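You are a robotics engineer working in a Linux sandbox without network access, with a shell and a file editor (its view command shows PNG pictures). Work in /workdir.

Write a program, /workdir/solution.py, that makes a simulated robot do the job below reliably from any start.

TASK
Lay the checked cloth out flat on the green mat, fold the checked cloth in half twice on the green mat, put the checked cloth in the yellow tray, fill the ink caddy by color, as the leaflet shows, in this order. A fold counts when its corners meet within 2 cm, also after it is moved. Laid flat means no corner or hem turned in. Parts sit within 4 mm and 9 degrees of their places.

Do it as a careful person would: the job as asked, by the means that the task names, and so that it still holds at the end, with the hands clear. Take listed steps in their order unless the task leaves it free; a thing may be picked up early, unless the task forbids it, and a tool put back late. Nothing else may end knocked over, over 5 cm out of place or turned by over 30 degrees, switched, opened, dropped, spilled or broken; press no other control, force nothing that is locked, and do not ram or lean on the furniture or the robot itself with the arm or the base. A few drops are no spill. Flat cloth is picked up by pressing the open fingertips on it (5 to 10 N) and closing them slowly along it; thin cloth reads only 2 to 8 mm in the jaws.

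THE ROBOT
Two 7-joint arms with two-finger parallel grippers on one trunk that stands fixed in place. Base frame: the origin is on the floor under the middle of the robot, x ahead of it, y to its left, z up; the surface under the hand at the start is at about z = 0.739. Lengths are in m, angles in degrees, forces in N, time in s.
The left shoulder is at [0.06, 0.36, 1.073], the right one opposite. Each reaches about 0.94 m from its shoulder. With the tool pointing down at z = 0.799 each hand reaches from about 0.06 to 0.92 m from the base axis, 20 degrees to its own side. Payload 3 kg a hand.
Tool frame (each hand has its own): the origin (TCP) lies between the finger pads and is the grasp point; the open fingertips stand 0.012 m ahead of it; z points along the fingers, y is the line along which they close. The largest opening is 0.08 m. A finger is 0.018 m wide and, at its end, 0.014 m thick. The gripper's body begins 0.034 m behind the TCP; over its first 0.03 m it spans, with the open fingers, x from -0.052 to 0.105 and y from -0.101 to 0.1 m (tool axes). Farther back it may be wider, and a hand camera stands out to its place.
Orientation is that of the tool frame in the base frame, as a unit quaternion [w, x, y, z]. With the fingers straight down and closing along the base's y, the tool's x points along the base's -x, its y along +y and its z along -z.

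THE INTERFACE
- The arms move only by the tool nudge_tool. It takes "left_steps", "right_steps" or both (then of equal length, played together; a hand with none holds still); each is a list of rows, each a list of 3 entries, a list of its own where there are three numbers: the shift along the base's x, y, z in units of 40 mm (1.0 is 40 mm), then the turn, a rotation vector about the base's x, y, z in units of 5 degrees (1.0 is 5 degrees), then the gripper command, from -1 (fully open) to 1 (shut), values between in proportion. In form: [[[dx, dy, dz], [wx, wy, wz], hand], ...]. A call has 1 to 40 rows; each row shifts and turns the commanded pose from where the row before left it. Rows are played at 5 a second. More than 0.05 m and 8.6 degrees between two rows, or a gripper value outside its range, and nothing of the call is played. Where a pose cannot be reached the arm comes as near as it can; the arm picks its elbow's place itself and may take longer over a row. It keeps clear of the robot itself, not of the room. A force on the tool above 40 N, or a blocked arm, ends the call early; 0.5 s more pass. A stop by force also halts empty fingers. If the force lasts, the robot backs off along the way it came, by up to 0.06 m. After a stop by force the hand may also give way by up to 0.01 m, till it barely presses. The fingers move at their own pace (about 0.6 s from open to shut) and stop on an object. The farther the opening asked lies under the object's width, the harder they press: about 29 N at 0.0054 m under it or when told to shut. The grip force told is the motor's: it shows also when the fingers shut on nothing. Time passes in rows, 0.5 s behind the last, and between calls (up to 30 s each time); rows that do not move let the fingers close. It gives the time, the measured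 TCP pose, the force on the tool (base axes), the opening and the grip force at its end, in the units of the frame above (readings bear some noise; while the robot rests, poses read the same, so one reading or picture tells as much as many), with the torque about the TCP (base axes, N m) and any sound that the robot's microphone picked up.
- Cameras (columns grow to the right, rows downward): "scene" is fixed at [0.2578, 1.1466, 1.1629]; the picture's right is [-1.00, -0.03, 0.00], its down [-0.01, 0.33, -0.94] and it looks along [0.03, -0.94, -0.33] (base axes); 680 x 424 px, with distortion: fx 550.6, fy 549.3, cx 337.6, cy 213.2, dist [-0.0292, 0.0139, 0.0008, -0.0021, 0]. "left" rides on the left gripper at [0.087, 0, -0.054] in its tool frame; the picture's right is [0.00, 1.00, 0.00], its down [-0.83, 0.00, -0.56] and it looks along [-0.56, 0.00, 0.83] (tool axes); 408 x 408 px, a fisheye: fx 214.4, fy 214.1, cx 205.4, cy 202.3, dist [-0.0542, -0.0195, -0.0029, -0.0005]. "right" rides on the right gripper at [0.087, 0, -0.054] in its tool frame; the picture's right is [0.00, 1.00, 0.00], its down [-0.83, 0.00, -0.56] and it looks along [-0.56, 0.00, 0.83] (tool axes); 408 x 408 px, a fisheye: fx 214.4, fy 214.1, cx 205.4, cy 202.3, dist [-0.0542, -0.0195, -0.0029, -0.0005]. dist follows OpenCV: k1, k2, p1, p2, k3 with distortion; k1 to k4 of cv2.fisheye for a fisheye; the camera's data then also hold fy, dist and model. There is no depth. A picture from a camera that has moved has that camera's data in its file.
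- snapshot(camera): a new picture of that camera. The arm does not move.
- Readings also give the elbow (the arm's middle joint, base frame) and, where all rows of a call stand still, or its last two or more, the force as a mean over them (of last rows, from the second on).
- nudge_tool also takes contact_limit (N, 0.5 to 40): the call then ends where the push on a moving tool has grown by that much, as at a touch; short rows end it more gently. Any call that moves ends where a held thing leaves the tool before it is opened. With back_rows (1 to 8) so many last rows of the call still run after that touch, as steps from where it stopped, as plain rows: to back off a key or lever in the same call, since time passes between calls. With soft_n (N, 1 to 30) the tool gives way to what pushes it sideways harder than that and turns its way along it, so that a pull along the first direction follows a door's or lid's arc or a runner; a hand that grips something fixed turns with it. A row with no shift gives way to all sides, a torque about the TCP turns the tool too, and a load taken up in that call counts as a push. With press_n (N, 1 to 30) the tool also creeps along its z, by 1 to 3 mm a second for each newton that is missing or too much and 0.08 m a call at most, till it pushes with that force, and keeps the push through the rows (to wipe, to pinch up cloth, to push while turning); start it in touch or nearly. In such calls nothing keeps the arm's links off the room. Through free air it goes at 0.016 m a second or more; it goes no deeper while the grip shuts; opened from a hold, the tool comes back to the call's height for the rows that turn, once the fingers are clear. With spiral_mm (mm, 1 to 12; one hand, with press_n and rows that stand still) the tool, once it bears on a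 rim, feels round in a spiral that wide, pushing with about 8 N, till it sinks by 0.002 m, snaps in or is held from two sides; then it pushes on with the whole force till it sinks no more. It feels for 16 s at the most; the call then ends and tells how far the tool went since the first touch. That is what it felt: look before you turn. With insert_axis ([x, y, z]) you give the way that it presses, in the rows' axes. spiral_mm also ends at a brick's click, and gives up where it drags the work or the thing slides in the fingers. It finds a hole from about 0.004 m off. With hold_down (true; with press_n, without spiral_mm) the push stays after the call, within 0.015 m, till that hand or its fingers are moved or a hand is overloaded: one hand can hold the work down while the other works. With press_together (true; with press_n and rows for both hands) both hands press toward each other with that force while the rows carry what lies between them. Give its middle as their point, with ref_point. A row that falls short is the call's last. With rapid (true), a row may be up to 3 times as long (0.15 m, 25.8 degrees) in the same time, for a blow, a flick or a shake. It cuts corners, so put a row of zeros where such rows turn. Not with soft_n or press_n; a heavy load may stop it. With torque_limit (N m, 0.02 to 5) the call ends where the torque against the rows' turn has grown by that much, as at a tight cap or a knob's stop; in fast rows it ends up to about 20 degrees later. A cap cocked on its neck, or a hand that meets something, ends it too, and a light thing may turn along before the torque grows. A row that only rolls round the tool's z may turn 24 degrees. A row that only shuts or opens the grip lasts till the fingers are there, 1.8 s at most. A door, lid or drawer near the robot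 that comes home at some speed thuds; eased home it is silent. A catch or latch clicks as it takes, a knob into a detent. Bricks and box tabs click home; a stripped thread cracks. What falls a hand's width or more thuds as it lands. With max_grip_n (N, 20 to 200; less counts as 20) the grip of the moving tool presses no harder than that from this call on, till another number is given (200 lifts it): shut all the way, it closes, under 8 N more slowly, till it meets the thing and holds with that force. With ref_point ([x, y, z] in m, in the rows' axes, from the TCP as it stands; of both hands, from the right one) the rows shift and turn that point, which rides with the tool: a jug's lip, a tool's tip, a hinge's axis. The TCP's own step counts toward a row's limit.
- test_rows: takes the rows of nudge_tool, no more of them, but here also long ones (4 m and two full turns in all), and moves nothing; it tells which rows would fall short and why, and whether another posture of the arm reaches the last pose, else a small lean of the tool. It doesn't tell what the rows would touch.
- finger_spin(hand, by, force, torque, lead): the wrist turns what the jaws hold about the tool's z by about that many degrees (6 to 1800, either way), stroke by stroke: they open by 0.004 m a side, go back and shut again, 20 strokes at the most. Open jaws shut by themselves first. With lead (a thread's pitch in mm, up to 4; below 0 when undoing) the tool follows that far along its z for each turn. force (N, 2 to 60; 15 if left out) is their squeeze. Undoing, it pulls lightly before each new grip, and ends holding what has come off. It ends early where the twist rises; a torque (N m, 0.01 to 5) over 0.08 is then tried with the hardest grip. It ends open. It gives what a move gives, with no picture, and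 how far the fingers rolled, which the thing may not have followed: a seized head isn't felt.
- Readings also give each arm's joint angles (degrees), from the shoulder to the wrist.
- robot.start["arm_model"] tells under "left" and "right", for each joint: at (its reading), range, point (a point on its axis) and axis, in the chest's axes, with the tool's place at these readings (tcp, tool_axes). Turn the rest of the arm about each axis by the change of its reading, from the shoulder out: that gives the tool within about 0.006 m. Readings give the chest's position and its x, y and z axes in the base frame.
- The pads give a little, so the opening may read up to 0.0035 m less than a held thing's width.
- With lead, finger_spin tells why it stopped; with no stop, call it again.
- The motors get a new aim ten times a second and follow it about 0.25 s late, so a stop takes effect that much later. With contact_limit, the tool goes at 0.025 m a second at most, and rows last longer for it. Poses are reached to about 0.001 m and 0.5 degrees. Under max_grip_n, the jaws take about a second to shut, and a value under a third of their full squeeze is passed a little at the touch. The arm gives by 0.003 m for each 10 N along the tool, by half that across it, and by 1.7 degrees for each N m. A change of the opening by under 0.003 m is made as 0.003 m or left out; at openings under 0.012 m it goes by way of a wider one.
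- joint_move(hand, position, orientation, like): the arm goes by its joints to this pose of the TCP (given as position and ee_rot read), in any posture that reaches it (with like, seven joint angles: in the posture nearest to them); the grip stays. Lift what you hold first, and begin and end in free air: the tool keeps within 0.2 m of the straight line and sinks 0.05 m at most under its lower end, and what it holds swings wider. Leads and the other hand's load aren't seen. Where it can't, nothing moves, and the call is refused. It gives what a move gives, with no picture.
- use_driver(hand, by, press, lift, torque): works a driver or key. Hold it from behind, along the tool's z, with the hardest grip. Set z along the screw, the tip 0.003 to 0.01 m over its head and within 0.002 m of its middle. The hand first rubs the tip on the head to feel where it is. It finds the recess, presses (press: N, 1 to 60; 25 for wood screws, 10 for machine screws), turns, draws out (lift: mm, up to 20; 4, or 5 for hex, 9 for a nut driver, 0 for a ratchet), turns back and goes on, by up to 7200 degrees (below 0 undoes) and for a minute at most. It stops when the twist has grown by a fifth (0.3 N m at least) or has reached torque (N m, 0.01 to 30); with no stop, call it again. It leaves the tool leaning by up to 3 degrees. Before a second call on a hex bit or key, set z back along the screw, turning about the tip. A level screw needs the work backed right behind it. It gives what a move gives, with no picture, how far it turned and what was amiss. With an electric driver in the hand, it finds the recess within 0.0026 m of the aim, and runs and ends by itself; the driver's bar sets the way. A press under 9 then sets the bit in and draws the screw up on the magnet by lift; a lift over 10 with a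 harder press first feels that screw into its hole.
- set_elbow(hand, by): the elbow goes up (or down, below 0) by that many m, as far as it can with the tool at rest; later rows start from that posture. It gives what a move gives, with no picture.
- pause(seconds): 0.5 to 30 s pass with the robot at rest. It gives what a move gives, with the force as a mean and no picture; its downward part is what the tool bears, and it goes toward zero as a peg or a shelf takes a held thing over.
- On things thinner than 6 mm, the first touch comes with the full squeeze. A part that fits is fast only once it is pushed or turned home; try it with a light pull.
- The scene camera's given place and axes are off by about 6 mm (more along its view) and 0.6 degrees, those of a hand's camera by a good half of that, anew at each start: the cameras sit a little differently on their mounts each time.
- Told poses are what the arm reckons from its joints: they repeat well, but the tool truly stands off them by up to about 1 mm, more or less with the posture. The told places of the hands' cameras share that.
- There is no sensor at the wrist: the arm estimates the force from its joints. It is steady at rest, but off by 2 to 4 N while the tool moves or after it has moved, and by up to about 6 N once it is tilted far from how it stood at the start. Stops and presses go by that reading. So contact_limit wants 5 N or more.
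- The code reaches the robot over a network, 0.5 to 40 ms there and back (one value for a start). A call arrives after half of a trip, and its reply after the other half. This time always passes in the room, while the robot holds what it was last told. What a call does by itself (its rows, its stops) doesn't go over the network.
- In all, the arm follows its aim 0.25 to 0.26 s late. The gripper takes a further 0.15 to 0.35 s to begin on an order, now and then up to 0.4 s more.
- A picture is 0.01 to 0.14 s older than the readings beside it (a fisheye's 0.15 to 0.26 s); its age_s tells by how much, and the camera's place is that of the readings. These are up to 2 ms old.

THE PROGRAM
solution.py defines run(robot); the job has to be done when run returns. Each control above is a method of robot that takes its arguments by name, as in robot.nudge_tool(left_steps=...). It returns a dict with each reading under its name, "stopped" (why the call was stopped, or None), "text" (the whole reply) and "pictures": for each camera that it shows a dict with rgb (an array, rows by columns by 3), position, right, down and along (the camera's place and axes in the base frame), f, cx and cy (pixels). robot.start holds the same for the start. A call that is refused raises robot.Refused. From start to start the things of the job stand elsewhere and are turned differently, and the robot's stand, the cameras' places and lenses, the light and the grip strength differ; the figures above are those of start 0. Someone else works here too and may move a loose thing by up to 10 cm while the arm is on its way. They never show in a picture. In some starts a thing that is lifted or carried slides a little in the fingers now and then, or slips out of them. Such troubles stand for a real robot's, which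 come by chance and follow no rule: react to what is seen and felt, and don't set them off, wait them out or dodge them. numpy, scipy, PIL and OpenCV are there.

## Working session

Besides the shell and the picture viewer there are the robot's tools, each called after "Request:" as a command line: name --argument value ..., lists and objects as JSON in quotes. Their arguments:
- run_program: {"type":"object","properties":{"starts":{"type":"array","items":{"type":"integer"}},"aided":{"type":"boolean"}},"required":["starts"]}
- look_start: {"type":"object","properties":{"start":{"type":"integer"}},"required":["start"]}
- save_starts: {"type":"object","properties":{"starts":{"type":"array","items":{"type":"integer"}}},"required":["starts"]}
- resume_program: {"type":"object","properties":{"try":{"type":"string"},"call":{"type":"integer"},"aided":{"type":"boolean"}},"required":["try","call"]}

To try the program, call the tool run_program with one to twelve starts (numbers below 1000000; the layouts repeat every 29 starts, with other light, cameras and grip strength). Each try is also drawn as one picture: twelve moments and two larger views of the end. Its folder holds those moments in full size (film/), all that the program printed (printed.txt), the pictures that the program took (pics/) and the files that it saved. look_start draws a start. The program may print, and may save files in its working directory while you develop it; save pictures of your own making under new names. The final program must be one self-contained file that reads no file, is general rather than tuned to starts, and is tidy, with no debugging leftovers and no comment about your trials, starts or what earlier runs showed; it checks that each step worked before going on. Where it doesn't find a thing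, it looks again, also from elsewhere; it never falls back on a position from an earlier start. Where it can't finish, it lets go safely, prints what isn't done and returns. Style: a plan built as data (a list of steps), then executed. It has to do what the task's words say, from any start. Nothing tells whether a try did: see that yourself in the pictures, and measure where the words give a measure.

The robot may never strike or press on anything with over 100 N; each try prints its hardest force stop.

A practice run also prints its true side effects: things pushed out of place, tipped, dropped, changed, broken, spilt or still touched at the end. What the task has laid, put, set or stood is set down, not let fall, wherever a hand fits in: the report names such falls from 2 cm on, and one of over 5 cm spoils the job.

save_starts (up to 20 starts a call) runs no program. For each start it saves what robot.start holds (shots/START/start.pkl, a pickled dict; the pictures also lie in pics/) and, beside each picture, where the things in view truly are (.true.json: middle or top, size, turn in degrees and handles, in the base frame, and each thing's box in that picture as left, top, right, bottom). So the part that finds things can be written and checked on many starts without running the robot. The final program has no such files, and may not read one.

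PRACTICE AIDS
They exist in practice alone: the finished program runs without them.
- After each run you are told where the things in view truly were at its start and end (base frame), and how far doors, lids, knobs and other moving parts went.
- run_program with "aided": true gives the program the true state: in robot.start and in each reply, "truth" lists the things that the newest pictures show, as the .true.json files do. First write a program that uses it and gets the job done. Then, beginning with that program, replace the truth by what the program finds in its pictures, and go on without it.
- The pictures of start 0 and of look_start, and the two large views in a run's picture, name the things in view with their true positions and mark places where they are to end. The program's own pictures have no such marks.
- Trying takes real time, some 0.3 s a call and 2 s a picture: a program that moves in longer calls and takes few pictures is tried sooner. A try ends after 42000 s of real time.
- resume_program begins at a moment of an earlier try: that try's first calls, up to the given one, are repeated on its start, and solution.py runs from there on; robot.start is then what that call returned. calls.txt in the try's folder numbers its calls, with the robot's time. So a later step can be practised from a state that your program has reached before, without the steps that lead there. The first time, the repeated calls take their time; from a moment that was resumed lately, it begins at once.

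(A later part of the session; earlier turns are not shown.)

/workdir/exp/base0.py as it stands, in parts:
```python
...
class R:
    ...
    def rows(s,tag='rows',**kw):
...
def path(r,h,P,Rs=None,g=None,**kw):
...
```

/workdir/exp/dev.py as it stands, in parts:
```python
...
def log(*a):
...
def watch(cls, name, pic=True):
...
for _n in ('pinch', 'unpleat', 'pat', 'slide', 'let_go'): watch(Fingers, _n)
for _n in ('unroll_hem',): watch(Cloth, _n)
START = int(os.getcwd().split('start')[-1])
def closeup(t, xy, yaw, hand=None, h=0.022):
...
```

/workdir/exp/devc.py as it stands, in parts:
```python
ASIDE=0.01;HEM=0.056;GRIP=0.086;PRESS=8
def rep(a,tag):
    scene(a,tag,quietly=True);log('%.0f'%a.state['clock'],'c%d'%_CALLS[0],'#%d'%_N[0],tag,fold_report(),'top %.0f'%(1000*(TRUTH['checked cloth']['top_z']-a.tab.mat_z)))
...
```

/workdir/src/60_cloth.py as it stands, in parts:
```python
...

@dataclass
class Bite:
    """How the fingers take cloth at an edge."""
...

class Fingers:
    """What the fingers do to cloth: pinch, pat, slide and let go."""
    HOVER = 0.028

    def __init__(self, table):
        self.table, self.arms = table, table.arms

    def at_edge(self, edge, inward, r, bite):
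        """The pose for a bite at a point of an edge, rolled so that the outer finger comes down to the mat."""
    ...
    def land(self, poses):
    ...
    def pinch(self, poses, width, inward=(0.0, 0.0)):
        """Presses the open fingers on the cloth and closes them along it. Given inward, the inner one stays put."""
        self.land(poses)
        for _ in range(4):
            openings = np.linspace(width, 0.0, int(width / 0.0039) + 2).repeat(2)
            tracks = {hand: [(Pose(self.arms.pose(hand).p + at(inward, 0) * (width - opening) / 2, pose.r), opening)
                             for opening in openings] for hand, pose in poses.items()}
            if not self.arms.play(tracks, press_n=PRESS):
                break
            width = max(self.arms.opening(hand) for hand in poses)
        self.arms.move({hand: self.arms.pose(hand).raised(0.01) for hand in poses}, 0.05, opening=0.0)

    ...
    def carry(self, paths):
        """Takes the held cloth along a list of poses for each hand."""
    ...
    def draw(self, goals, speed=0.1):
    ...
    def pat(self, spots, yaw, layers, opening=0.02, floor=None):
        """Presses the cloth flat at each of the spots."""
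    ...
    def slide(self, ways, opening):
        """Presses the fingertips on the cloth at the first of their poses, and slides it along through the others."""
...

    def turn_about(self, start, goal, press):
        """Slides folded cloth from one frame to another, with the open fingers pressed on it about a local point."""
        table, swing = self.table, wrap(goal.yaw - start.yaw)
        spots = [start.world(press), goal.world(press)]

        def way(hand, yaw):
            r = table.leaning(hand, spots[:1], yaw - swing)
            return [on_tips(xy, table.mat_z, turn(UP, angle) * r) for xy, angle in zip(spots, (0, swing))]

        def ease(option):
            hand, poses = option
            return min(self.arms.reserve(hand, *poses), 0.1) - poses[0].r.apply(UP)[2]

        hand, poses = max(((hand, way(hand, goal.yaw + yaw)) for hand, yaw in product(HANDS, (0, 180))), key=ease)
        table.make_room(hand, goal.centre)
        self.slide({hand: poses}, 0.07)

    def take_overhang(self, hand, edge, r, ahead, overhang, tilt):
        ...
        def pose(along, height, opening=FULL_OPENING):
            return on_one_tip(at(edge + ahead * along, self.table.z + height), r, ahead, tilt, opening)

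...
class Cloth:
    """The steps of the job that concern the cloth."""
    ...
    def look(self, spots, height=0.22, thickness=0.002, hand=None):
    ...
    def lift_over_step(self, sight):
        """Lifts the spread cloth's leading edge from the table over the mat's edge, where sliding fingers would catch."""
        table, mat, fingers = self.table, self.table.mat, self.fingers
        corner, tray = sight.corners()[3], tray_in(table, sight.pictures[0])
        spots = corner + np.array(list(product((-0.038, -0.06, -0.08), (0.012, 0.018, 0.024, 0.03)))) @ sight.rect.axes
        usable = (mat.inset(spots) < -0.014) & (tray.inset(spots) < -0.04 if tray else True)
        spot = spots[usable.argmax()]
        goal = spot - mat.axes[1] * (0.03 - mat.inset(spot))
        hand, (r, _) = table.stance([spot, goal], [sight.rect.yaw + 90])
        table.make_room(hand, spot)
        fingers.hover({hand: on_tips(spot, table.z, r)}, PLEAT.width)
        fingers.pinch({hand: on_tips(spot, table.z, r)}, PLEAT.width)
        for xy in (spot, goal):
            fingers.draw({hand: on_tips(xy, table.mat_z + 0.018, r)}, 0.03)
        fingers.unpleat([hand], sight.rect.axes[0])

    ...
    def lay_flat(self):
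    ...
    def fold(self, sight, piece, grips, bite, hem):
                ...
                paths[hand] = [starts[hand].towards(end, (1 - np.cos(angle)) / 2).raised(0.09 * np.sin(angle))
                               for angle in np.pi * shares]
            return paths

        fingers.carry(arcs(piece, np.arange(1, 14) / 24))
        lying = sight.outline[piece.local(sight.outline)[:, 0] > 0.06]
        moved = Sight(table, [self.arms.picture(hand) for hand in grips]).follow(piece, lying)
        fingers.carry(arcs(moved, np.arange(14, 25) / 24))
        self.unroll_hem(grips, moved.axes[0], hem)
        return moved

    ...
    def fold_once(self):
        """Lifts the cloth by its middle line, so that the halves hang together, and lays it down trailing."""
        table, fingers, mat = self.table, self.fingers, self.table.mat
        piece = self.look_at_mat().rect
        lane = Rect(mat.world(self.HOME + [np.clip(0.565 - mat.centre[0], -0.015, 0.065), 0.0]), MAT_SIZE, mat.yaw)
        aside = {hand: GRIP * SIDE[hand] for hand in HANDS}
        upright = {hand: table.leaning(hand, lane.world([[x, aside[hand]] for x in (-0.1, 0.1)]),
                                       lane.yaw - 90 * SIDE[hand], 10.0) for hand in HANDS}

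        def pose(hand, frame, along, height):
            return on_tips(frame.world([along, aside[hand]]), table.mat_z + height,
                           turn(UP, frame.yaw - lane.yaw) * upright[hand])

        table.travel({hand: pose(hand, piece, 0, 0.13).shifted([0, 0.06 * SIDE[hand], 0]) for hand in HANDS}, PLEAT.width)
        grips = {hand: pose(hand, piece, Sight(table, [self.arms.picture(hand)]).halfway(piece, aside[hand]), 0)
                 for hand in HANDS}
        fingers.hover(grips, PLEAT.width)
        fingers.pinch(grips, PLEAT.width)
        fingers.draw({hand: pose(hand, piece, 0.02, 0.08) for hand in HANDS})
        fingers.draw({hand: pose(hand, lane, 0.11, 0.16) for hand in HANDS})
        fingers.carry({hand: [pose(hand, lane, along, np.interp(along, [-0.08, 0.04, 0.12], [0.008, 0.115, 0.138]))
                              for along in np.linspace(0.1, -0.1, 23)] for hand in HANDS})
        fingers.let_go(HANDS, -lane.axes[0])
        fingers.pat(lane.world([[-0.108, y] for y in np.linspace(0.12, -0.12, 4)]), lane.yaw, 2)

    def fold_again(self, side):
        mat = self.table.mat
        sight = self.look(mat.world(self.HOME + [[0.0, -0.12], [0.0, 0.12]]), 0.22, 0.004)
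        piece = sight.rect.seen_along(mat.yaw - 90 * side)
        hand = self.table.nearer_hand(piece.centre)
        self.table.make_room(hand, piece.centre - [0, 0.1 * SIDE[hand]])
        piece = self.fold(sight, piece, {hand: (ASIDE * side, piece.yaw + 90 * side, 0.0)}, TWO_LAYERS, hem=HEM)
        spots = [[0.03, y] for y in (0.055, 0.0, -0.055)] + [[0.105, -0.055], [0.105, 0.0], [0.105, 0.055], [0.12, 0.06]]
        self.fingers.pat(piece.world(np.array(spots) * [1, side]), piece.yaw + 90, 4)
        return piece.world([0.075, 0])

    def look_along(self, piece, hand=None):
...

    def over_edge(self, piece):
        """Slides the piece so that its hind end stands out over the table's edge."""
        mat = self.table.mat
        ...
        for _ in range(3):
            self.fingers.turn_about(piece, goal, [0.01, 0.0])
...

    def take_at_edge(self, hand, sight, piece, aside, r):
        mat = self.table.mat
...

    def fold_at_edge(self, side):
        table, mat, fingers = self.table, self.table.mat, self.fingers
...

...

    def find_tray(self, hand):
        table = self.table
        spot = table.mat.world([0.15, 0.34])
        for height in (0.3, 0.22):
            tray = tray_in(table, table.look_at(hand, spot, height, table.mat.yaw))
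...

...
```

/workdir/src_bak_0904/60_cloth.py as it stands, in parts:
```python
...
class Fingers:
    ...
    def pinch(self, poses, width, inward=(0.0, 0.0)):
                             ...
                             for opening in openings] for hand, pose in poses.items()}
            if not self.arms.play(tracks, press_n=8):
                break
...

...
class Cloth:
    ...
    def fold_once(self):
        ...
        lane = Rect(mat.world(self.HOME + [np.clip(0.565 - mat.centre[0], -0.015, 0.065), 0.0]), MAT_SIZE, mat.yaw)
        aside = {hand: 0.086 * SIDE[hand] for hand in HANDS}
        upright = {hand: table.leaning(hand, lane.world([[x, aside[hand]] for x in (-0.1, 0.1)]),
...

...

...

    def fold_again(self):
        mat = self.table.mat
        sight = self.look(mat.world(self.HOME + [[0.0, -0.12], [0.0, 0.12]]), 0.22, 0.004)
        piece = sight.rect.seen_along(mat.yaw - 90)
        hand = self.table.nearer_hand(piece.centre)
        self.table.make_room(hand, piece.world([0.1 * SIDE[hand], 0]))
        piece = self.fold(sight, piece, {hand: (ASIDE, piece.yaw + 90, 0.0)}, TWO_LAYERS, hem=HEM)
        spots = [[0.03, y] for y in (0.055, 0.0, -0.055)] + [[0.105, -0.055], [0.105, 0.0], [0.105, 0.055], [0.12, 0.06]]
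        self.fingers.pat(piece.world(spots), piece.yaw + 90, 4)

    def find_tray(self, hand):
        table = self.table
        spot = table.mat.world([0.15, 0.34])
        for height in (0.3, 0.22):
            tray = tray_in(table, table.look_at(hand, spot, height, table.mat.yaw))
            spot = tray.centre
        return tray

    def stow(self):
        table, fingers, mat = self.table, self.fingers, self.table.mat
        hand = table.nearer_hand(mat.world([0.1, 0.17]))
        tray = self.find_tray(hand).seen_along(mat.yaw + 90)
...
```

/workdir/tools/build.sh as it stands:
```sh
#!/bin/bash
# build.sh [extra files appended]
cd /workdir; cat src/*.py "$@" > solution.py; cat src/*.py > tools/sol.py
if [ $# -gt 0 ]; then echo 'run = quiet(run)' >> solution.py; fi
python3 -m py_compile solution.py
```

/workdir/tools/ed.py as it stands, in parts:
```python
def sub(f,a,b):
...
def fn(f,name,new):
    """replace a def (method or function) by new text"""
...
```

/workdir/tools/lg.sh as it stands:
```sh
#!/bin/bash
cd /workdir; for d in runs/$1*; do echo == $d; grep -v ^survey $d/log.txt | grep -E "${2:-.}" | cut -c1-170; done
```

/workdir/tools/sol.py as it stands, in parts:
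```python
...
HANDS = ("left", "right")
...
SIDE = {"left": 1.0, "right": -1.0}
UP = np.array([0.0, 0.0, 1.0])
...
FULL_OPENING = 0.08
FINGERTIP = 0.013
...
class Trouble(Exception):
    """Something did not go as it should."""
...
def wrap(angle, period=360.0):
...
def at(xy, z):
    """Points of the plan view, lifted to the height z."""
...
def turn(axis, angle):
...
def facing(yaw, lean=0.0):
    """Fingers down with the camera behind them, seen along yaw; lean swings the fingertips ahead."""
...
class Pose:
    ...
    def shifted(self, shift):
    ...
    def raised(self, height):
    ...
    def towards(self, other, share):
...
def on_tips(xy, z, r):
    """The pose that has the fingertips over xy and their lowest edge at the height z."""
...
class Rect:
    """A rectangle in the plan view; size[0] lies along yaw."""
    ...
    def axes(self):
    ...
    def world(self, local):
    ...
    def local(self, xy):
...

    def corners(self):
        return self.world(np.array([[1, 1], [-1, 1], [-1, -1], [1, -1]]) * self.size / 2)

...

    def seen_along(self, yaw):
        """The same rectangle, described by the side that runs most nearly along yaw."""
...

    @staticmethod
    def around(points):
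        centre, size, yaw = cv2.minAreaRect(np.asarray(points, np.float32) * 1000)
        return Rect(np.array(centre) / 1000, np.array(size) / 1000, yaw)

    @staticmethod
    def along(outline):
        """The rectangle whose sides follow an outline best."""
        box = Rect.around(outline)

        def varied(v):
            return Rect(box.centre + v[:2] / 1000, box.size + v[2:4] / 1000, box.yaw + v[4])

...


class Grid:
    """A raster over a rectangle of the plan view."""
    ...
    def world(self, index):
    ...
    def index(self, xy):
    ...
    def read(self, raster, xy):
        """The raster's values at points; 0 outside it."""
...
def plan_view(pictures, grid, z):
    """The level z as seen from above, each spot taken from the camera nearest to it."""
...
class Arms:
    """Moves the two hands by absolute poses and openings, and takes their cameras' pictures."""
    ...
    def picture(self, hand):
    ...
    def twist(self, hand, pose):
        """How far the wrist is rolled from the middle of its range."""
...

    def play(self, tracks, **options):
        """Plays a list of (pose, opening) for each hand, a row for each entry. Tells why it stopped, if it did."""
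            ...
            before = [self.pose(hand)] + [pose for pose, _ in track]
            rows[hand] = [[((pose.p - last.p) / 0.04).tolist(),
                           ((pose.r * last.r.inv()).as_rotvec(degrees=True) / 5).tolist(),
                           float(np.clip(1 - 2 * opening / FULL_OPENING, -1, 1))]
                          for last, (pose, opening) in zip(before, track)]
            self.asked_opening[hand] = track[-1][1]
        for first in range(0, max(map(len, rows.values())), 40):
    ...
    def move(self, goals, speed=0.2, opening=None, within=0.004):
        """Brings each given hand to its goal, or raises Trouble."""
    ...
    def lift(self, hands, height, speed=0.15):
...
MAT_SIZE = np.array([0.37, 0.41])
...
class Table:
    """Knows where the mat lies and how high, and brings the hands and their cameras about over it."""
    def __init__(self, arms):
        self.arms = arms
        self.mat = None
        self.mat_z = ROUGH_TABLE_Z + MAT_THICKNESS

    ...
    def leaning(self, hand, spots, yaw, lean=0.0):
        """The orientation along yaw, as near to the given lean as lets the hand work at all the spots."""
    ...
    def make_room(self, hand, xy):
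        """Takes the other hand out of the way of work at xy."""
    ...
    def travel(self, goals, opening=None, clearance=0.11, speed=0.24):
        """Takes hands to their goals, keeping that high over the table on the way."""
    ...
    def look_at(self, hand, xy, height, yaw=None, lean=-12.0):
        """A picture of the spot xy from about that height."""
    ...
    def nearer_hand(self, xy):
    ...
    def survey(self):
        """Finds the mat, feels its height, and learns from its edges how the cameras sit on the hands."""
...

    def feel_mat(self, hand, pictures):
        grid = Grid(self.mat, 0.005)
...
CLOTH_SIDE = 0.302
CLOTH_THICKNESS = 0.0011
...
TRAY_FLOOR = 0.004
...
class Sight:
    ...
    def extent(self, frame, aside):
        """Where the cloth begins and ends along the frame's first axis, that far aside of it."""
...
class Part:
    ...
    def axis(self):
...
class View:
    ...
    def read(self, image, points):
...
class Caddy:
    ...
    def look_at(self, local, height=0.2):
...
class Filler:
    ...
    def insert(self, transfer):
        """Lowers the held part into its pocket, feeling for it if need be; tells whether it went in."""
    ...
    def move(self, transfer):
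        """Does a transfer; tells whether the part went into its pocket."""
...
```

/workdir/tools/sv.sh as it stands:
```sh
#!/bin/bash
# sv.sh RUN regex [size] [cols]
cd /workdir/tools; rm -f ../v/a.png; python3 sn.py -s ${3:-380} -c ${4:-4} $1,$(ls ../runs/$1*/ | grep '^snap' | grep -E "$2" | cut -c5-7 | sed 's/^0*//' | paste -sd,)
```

```bash
cd /workdir && tools/lg.sh 088; tools/sv.sh 088 '_[lr].*(take_over|_at_edge.pkl|closeup|stow_at_edge.look)|hang|_over.pkl' 290 6
```

```text
== runs/088_start17
   sight [1, 2] at [-29,31] size [150,295] yaw -0.0 area 0.49 gaps [1,6,1,4]
185 c12 #3 slide HALF [[5,-9,-2],[-4,1,-3]] top 10 0.52
   sight [4, 5] at [-56,28] size [259,151] yaw 2.7 area 0.44 gaps [5,5,6,2]
211 c30 #9 take_overhang 2.6 HALF [[6,-8,-2],[-5,2,-3]] top 33 0.51
   sight [10] at [-54,-7] size [259,203] yaw 7.4 area 0.52 gaps [4,40,11,48]
   follow [-1,-1] 3.1
217 c34 #11 laid ALL4 48 [[7,-3,-5],[24,0,-35],[30,-10,-37]] top 38
220 c39 #14 released ALL4 15 [[2,1,-5],[5,11,-8],[11,3,-10]] top 25
236 c44 #15 pat ALL4 16 [[1,2,-1],[5,14,-6],[11,6,-8]] top 21 0.27
   sight [18] at [7,22] size [150,152] yaw 6.4 area 0.25 gaps [5,3,6,4]
259 c58 #19 slide ALL4 16 [[0,-1,-1],[13,-7,-5],[5,-12,-8]] top 20 0.28
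   sight [20] at [-127,30] size [117,152] yaw -0.1 area 0.20 gaps [2,8,6,3]
283 c74 #24 take_overhang 4.6 ALL4 23 [[1,-2,-3],[5,-8,-20],[-4,-13,-19]] top 37 0.26
288 c78 #25 hang ALL4 23 [[0,-3,-4],[4,-9,-19],[-4,-14,-18]] top 219
296 c82 #27 over ALL4 25 [[-3,-3,-6],[2,-9,-20],[-7,-14,-20]] top 164
299 c84 #28 laid ALL4 31 [[-5,-3,-3],[-5,-7,-18],[-19,-12,-22]] top 44
302 c89 #31 released ALL4 16 [[-1,0,-1],[11,-6,-10],[2,-8,-12]] top 41
   sight [32] at [135,364] size [145,125] yaw -11.8 area 0.19 gaps [9,21,1,6]
321 c98 #33 pat ALL4 14 [[-1,1,-3],[12,-4,-6],[2,-6,-8]] top 28 0.25
   sight [34] at [134,367] size [144,130] yaw -8.4 area 0.21 gaps [10,7,2,6]
```

View /workdir/v/a.png

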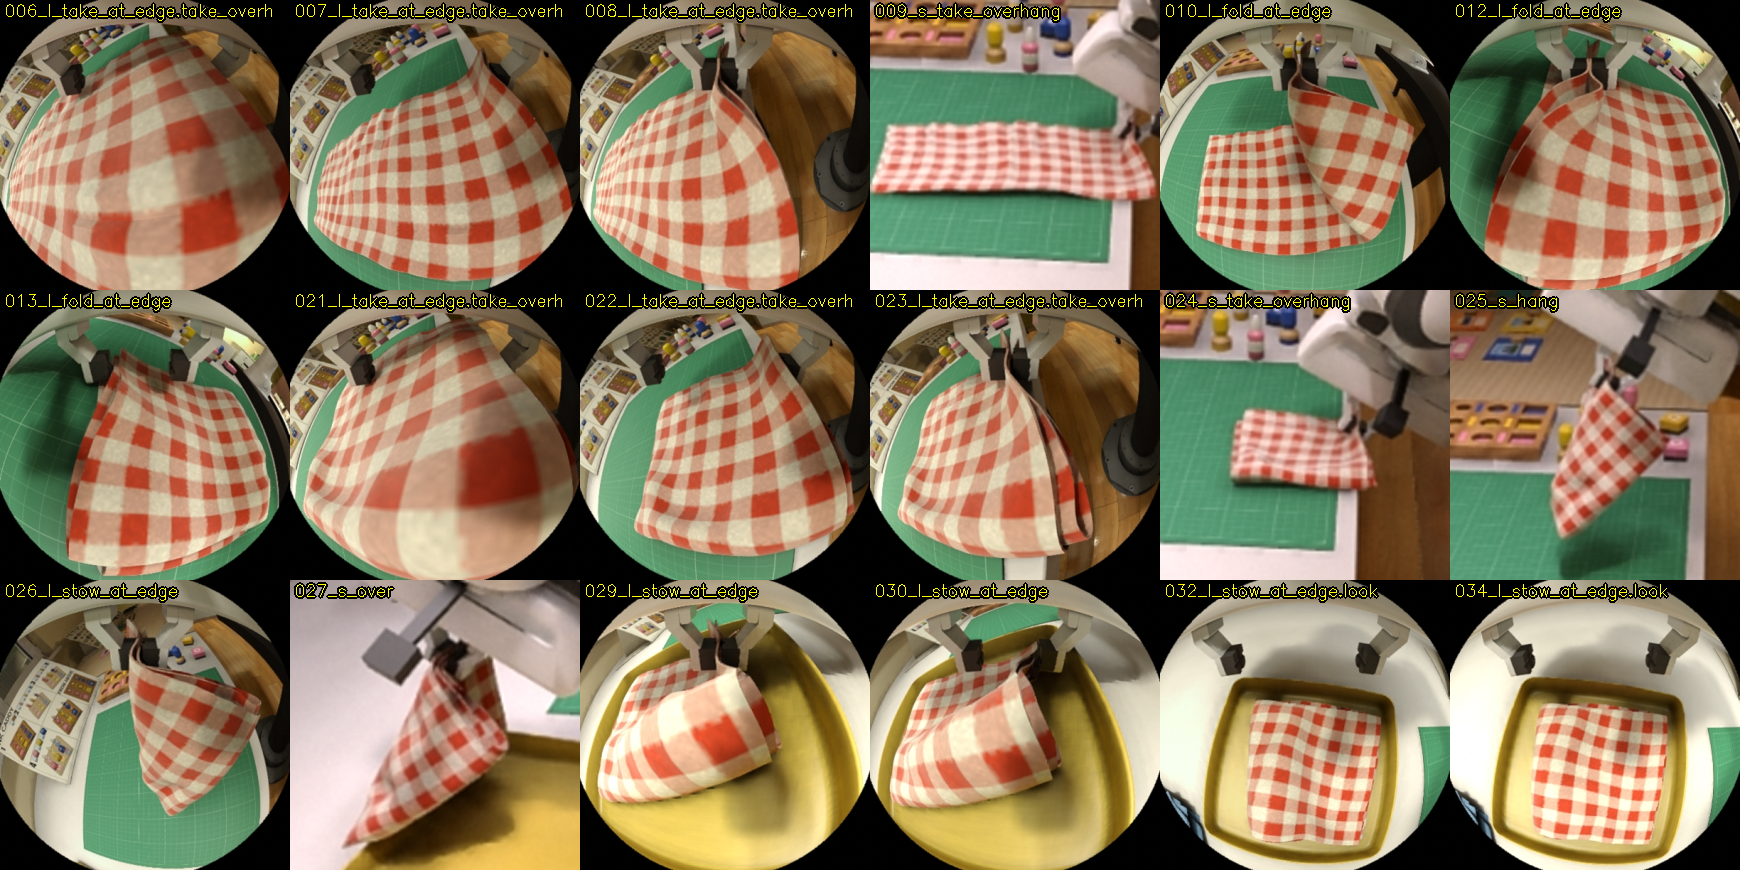

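```bash
cd /workdir && python3 - <<'EOF'
import sys,re; sys.path.insert(0,'tools')
from ed import *
s=open('src/60_cloth.py').read()
a=s.index('@dataclass\nclass Bite');b=s.index('class Fingers')
s=s[:a]+'''PLEAT_WIDTH = 0.044
OVERHANG = 0.02


'''+s[b:]
s=s.replace('PLEAT.width','PLEAT_WIDTH').replace('press_n=PRESS','press_n=8').replace('GRIP * SIDE','0.086 * SIDE')
open('src/60_cloth.py','w').write(s)
for n in ('at_edge','fold','unroll_hem','fold_again','stow','take_at_edge'): fn('60',n,'')
fn('60','pinch','''
    def pinch(self, poses, width):
        """Presses the open fingers on the cloth and closes them along it."""
        self.land(poses)
        for _ in range(4):
            openings = np.linspace(width, 0.0, int(width / 0.0039) + 2).repeat(2)
            if not self.arms.play({hand: [(Pose(self.arms.pose(hand).p, pose.r), opening) for opening in openings]
                                   for hand, pose in poses.items()}, press_n=8):
                break
            width = max(self.arms.opening(hand) for hand in poses)
        self.arms.move({hand: self.arms.pose(hand).raised(0.01) for hand in poses}, 0.05, opening=0.0)
''')
fn('60','holding','''
    def holding(self, hands, layers=1):
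        return all(self.arms.opening(hand) >= (layers - 0.25) * CLOTH_THICKNESS for hand in hands)
''')
fn('60','turn_about','''
    def turn_about(self, start, goal):
        """Slides folded cloth from one frame to another, with the open fingers pressed on its middle."""
        table, swing = self.table, wrap(goal.yaw - start.yaw)

        def way(hand, yaw):
            r = table.leaning(hand, [start.centre], yaw - swing)
            return [on_tips(start.centre, table.mat_z, r), on_tips(goal.centre, table.mat_z, turn(UP, swing) * r)]

        def ease(option):
            hand, poses = option
            return min(self.arms.reserve(hand, *poses), 0.1) - poses[0].r.apply(UP)[2]

        hand, poses = max(((hand, way(hand, goal.yaw + yaw)) for hand, yaw in product(HANDS, (90, -90))), key=ease)
        table.make_room(hand, min(start.centre, goal.centre, key=lambda xy: SIDE[hand] * xy[1]))
        self.slide({hand: poses}, 0.07)
''')
fn('60','take_overhang','''
    def take_overhang(self, hold, end, layers):
        """Reaches under the end that stands out over the table's edge, turns it up and takes it by its faces."""
        table, arms, hand = self.table, self.arms, hold.hand
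        overhang = table.edge - table.mat.local(end.centre)[0]
        table.make_room(hand, end.centre)
        table.travel({hand: hold.pose(end, -0.008, table.z + 0.05, 20, FULL_OPENING)}, FULL_OPENING)
        for tilt, dip in DIPS:
            if arms.can_reach(hand, hold.pose(end, -0.008, table.z - dip, tilt, FULL_OPENING)):
                break
        under = min(dip * np.tan(np.radians(tilt)), overhang - 0.004)
        for along, height in ((-0.008, 0.02), (-0.008, -dip), (under, -dip), (under, 0.006), (0.028, 0.012)):
            arms.move({hand: hold.pose(end, along, table.z + height, tilt, FULL_OPENING)}, 0.05)
        arms.play({hand: [(hold.pose(end, 0.028, table.z + 0.012, tilt, opening), opening)
                          for opening in np.r_[np.linspace(0.07, 0, 8), 0, 0, 0]]})
        if not self.holding([hand], layers):
            raise Trouble("the fingers did not catch all layers of the cloth")
''')
sub('60','''OVERHANG = 0.02

''','''OVERHANG = 0.02
HEM = 0.026
DIPS = ((30, 0.028), (25, 0.026), (22, 0.023), (19, 0.02), (17, 0.017), (14, 0.013))


@dataclass
class Hold:
    """How a hand takes an end of the folded cloth: turned by yaw and leant against that end's frame."""
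    hand: str
    yaw: float
    lean: float

    def pose(self, frame, along, z, tilt, opening=0.0):
        """The fingers swung ahead by tilt, with the lower one's tip at a point of the frame's first axis."""
        ahead, r = at(frame.axes[0], 0), facing(frame.yaw + self.yaw, self.lean)
        swing = turn(np.cross(ahead, UP), tilt)
        offset = ahead * np.sign(tilt) * opening / 2 - r.apply(UP) * FINGERTIP
        return Pose(at(frame.world([along, 0.0]), z) + swing.apply(offset), swing * r)

''')
fn('10','on_one_tip','')
sub('10','''    def corners(self):
        return self.world(''','''    def shifted(self, local):
        return Rect(self.world(local), self.size, self.yaw)

    def corners(self):
        return self.world(''')
sub('30','''    def play(self, tracks, **options):''','''    @staticmethod
    def row(last, pose, opening):
        return [((pose.p - last.p) / 0.04).tolist(), ((pose.r * last.r.inv()).as_rotvec(degrees=True) / 5).tolist(),
                float(np.clip(1 - 2 * opening / FULL_OPENING, -1, 1))]

    def can_reach(self, hand, pose):
        """Whether the robot says that the hand gets straight to the pose."""
        row = self.row(self.pose(hand), pose, self.asked_opening[hand])
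        return "fall short" not in self.robot.test_rows(**{hand + "_steps": [row]})["text"]

    def play(self, tracks, **options):''')
sub('30','''            rows[hand] = [[((pose.p - last.p) / 0.04).tolist(),
                           ((pose.r * last.r.inv()).as_rotvec(degrees=True) / 5).tolist(),
                           float(np.clip(1 - 2 * opening / FULL_OPENING, -1, 1))]
                          for last, (pose, opening) in zip(before, track)]
''','''            rows[hand] = [self.row(last, *entry) for last, entry in zip(before, track)]
''')
sub('40','''        self.mat = None
        self.mat_z''','''        self.mat = self.edge = None
        self.mat_z''')
sub('40','''    def feel_mat(self''','''    def find_edge(self):
        """Finds how far before the mat's middle the table ends."""
        spot = self.mat.world([-MAT_SIZE[0] / 2, 0.0])
        band = Grid(Rect(spot - self.mat.axes[0] * 0.045, np.array([0.08, 0.36]), self.mat.yaw), 0.001)
        rgb, seen = plan_view([self.look_at(self.nearer_hand(spot), spot, 0.22, self.mat.yaw)], band, self.z)
        rise = np.percentile(np.gradient(rgb.min(-1), axis=0) * seen, 65, axis=1)
        self.edge = self.mat.local(band.xy[ndimage.gaussian_filter1d(rise, 1.0).argmax(), 0])[0]

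    def feel_mat(self''')
fn('60','over_edge','''
    def choose_hold(self, aside, goals):
        """The easiest way to take an end at the table's edge: the hold, the lane to take it in and the tilt at its goals.

        Goals gives, for a hold and the end's frame, the poses to be reached under each tilt, the best tilt first.
        """
        table, options = self.table, []
        for hand, yaw, lean, lane in product(HANDS, (90, -90), (0, -12), np.arange(-0.09, 0.13, 0.03)):
            hold, end = Hold(hand, yaw, lean), table.mat.shifted([table.edge - OVERHANG, lane + aside])
            takes = [hold.pose(end, 0.0, table.z + height, 30, FULL_OPENING) for height in (-0.03, 0.1)]
            for rank, (tilt, poses) in enumerate(goals(hold, end).items()):
                reserve = self.arms.reserve(hand, *takes, *poses)
                strain = (200 * max(0.015 - reserve, 0) - 3 * min(reserve, 0.06) + 0.5 * rank - 0.04 * lean
                          + abs(lane - self.HOME[1]) + abs(self.arms.twist(hand, takes[0])) / 2000
                          + (yaw > 0 and lane + aside < -0.06))
                options.append((strain, hold, lane, tilt))
        return min(options, key=lambda option: option[0])[1:]

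    def over_edge(self, piece, aside, lane):
        """Slides the piece's hind end out over the table's edge.

        Gives a frame on that end, aside of its middle, and the piece's length from there.
        """
        table = self.table
        sight, piece = self.look_along(piece)
        hind, front = sight.extent(piece, aside)
        goal = Rect(table.mat.world([table.edge - OVERHANG - hind, lane]), piece.size, table.mat.yaw)
        for _ in range(3):
            self.fingers.turn_about(piece, goal)
            sight, piece = self.look_along(goal)
            piece = piece.shifted([sight.extent(piece, aside)[1] - front, 0.0])
            end = piece.shifted([hind, aside])
            if abs(goal.local(end.centre)[0] - hind) < 0.004 and abs(wrap(piece.yaw - goal.yaw)) < 4:
                return end, front - hind
        raise Trouble("the cloth does not slide to the table's edge")
''')
fn('60','fold_at_edge','''
    def fold_again(self):
        """Turns the strip's right end to the table's edge, takes it there and lays it on the other end."""
        table, mat, fingers, aside = self.table, self.table.mat, self.fingers, ASIDE
        low = table.mat_z + 0.01
        hold, lane, tilt = self.choose_hold(aside, lambda hold, end: {
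            tilt: [hold.pose(end, CLOTH_SIDE, low, tilt, 0.02)] for tilt in (-22, -12, -2)})
        end, length = self.over_edge(Rect(mat.world(self.HOME), np.array([1, 0.5]) * CLOTH_SIDE, mat.yaw + 90), aside, lane)
        fingers.take_overhang(hold, end, 2)
        hand, goal = hold.hand, end.shifted([length - HEM, SHIFT])
        start = self.arms.pose(hand)
        fingers.carry({hand: [start.towards(hold.pose(goal, 0.0, low, tilt), (1 - np.cos(angle)) / 2).raised(0.09 * np.sin(angle))
                              for angle in np.linspace(0, np.pi, 25)[1:]]})
        self.arms.play({hand: [(hold.pose(goal, along, low, tilt, min(along, 0.04)), min(along, 0.04))
                               for along in np.linspace(0.012, 0.04 if tilt < -15 else 0.06, 7)]})
        self.arms.lift([hand], 0.05)
        rep(self.arms, 'released')
        packet = Rect(end.world([0.75 * length, -aside]), np.full(2, CLOTH_SIDE / 2), end.yaw)
        fingers.pat(packet.world([[-0.055, y] for y in (0.0, 0.055, -0.055)]), packet.yaw + 90, 4)
        return packet
''')
fn('60','stow_at_edge','''
    def stow(self, packet):
        """Turns the packet's open side to the table's edge, takes all its layers there and lays it trailing into the tray."""
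        table, fingers, mat, aside = self.table, self.fingers, self.table.mat, ASIDE2
        floor = table.z + TRAY_FLOOR
        tray = self.find_tray().seen_along(mat.yaw)

        def laying(hold):
            return [hold.pose(tray.shifted([0.0, aside * (1 - 1.5 * (1 - np.sin(angle)))]), LAND - (LAND + 0.047) * np.sin(angle),
                              floor + 0.01 + (0.125 - aside) * np.cos(angle) ** SAG, np.interp(angle, [0.8, 1.4], [30, 20]))
                    for angle in np.linspace(0, np.pi / 2, 18)]

        hold, lane, tilt = self.choose_hold(aside, lambda hold, end: {20: laying(hold)[::17]})
        end, _ = self.over_edge(packet.seen_along(packet.yaw + 90), aside, lane)
        fingers.take_overhang(hold, end, 4)
        hand = hold.hand
        for along, height in ((0.04, 0.07), (0.09, 0.12), (0.13, 0.21)):
            fingers.draw({hand: hold.pose(end, along, floor + height, 30)})
        fingers.draw({hand: laying(hold)[0].raised(0.05)})
        rep(self.arms, 'over'); self.arms.picture(hand)
        fingers.draw({hand: laying(hold)[0]})
        fingers.carry({hand: laying(hold)})
        rep(self.arms, 'laid'); self.arms.picture(hand)
        goal = tray.shifted([-0.047, aside])
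        self.arms.play({hand: [(hold.pose(goal, -0.7 * opening, floor + 0.01 + 0.3 * opening, tilt, opening), opening)
                               for opening in np.linspace(0.012, 0.036, 6)]})
        self.arms.lift([hand], 0.05)
        rep(self.arms, 'released')
        p = self.look([tray.centre], 0.17, 0.008, hand).rect
        fingers.pat(p.world([[0.0, 0.045], [0.05, 0.04], [0.05, -0.04], [-0.05, -0.04]]), tray.yaw, 4, floor=floor)
        self.look([tray.centre], 0.17, 0.008, hand)
''')
sub('60','''    def find_tray(self, hand):
        table = self.table
        spot = table.mat.world([0.15, 0.34])
''','''    def find_tray(self):
        table = self.table
        spot = table.mat.world([0.15, 0.34])
        hand = table.nearer_hand(spot)
''')
sub('exp/dev.py',"for _n in ('unroll_hem',): watch(Cloth, _n)\n","watch(Fingers, 'take_overhang')\n")
sub('exp/devc.py',"ASIDE=0.01;HEM=0.056;GRIP=0.086;PRESS=8\n","""PRESS=8
_ch=Cloth.choose_hold
def _c(self,*a):
    r=_ch(self,*a);log('   hold',r[0].hand,r[0].yaw,r[0].lean,'%.2f'%r[1],r[2]);return r
Cloth.choose_hold=_c
_to=Fingers.take_overhang
def _t(self,hold,*a):
    try: _to(self,hold,*a)
    finally: self.arms.picture(hold.hand);log('   tilt %.0f'%np.degrees(np.arccos(-self.arms.pose(hold.hand).r.apply(UP)[2])))
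Fingers.take_overhang=_t
""")
EOF
cat > exp/e45.py <<'EOF'
ASIDE=-0.04;SHIFT=0.005;LAND=0.065;SAG=1.0
ASIDE2={0:-0.03,5:-0.03,7:-0.03,1:-0.03,2:-0.01,8:-0.01,3:-0.01,9:-0.01,10:-0.045,11:-0.045}[START]
def run(robot):
    a=Arms(robot);t=Table(a);t.survey();c=Cloth(t);t.find_edge();log('V',ASIDE2,'edge %.4f'%t.edge)
    c.lay_flat();c.fold_once()
    c.stow(c.fold_again())
EOF
tools/build.sh exp/dev.py exp/devc.py exp/e45.py
```

```text
(no output)
```

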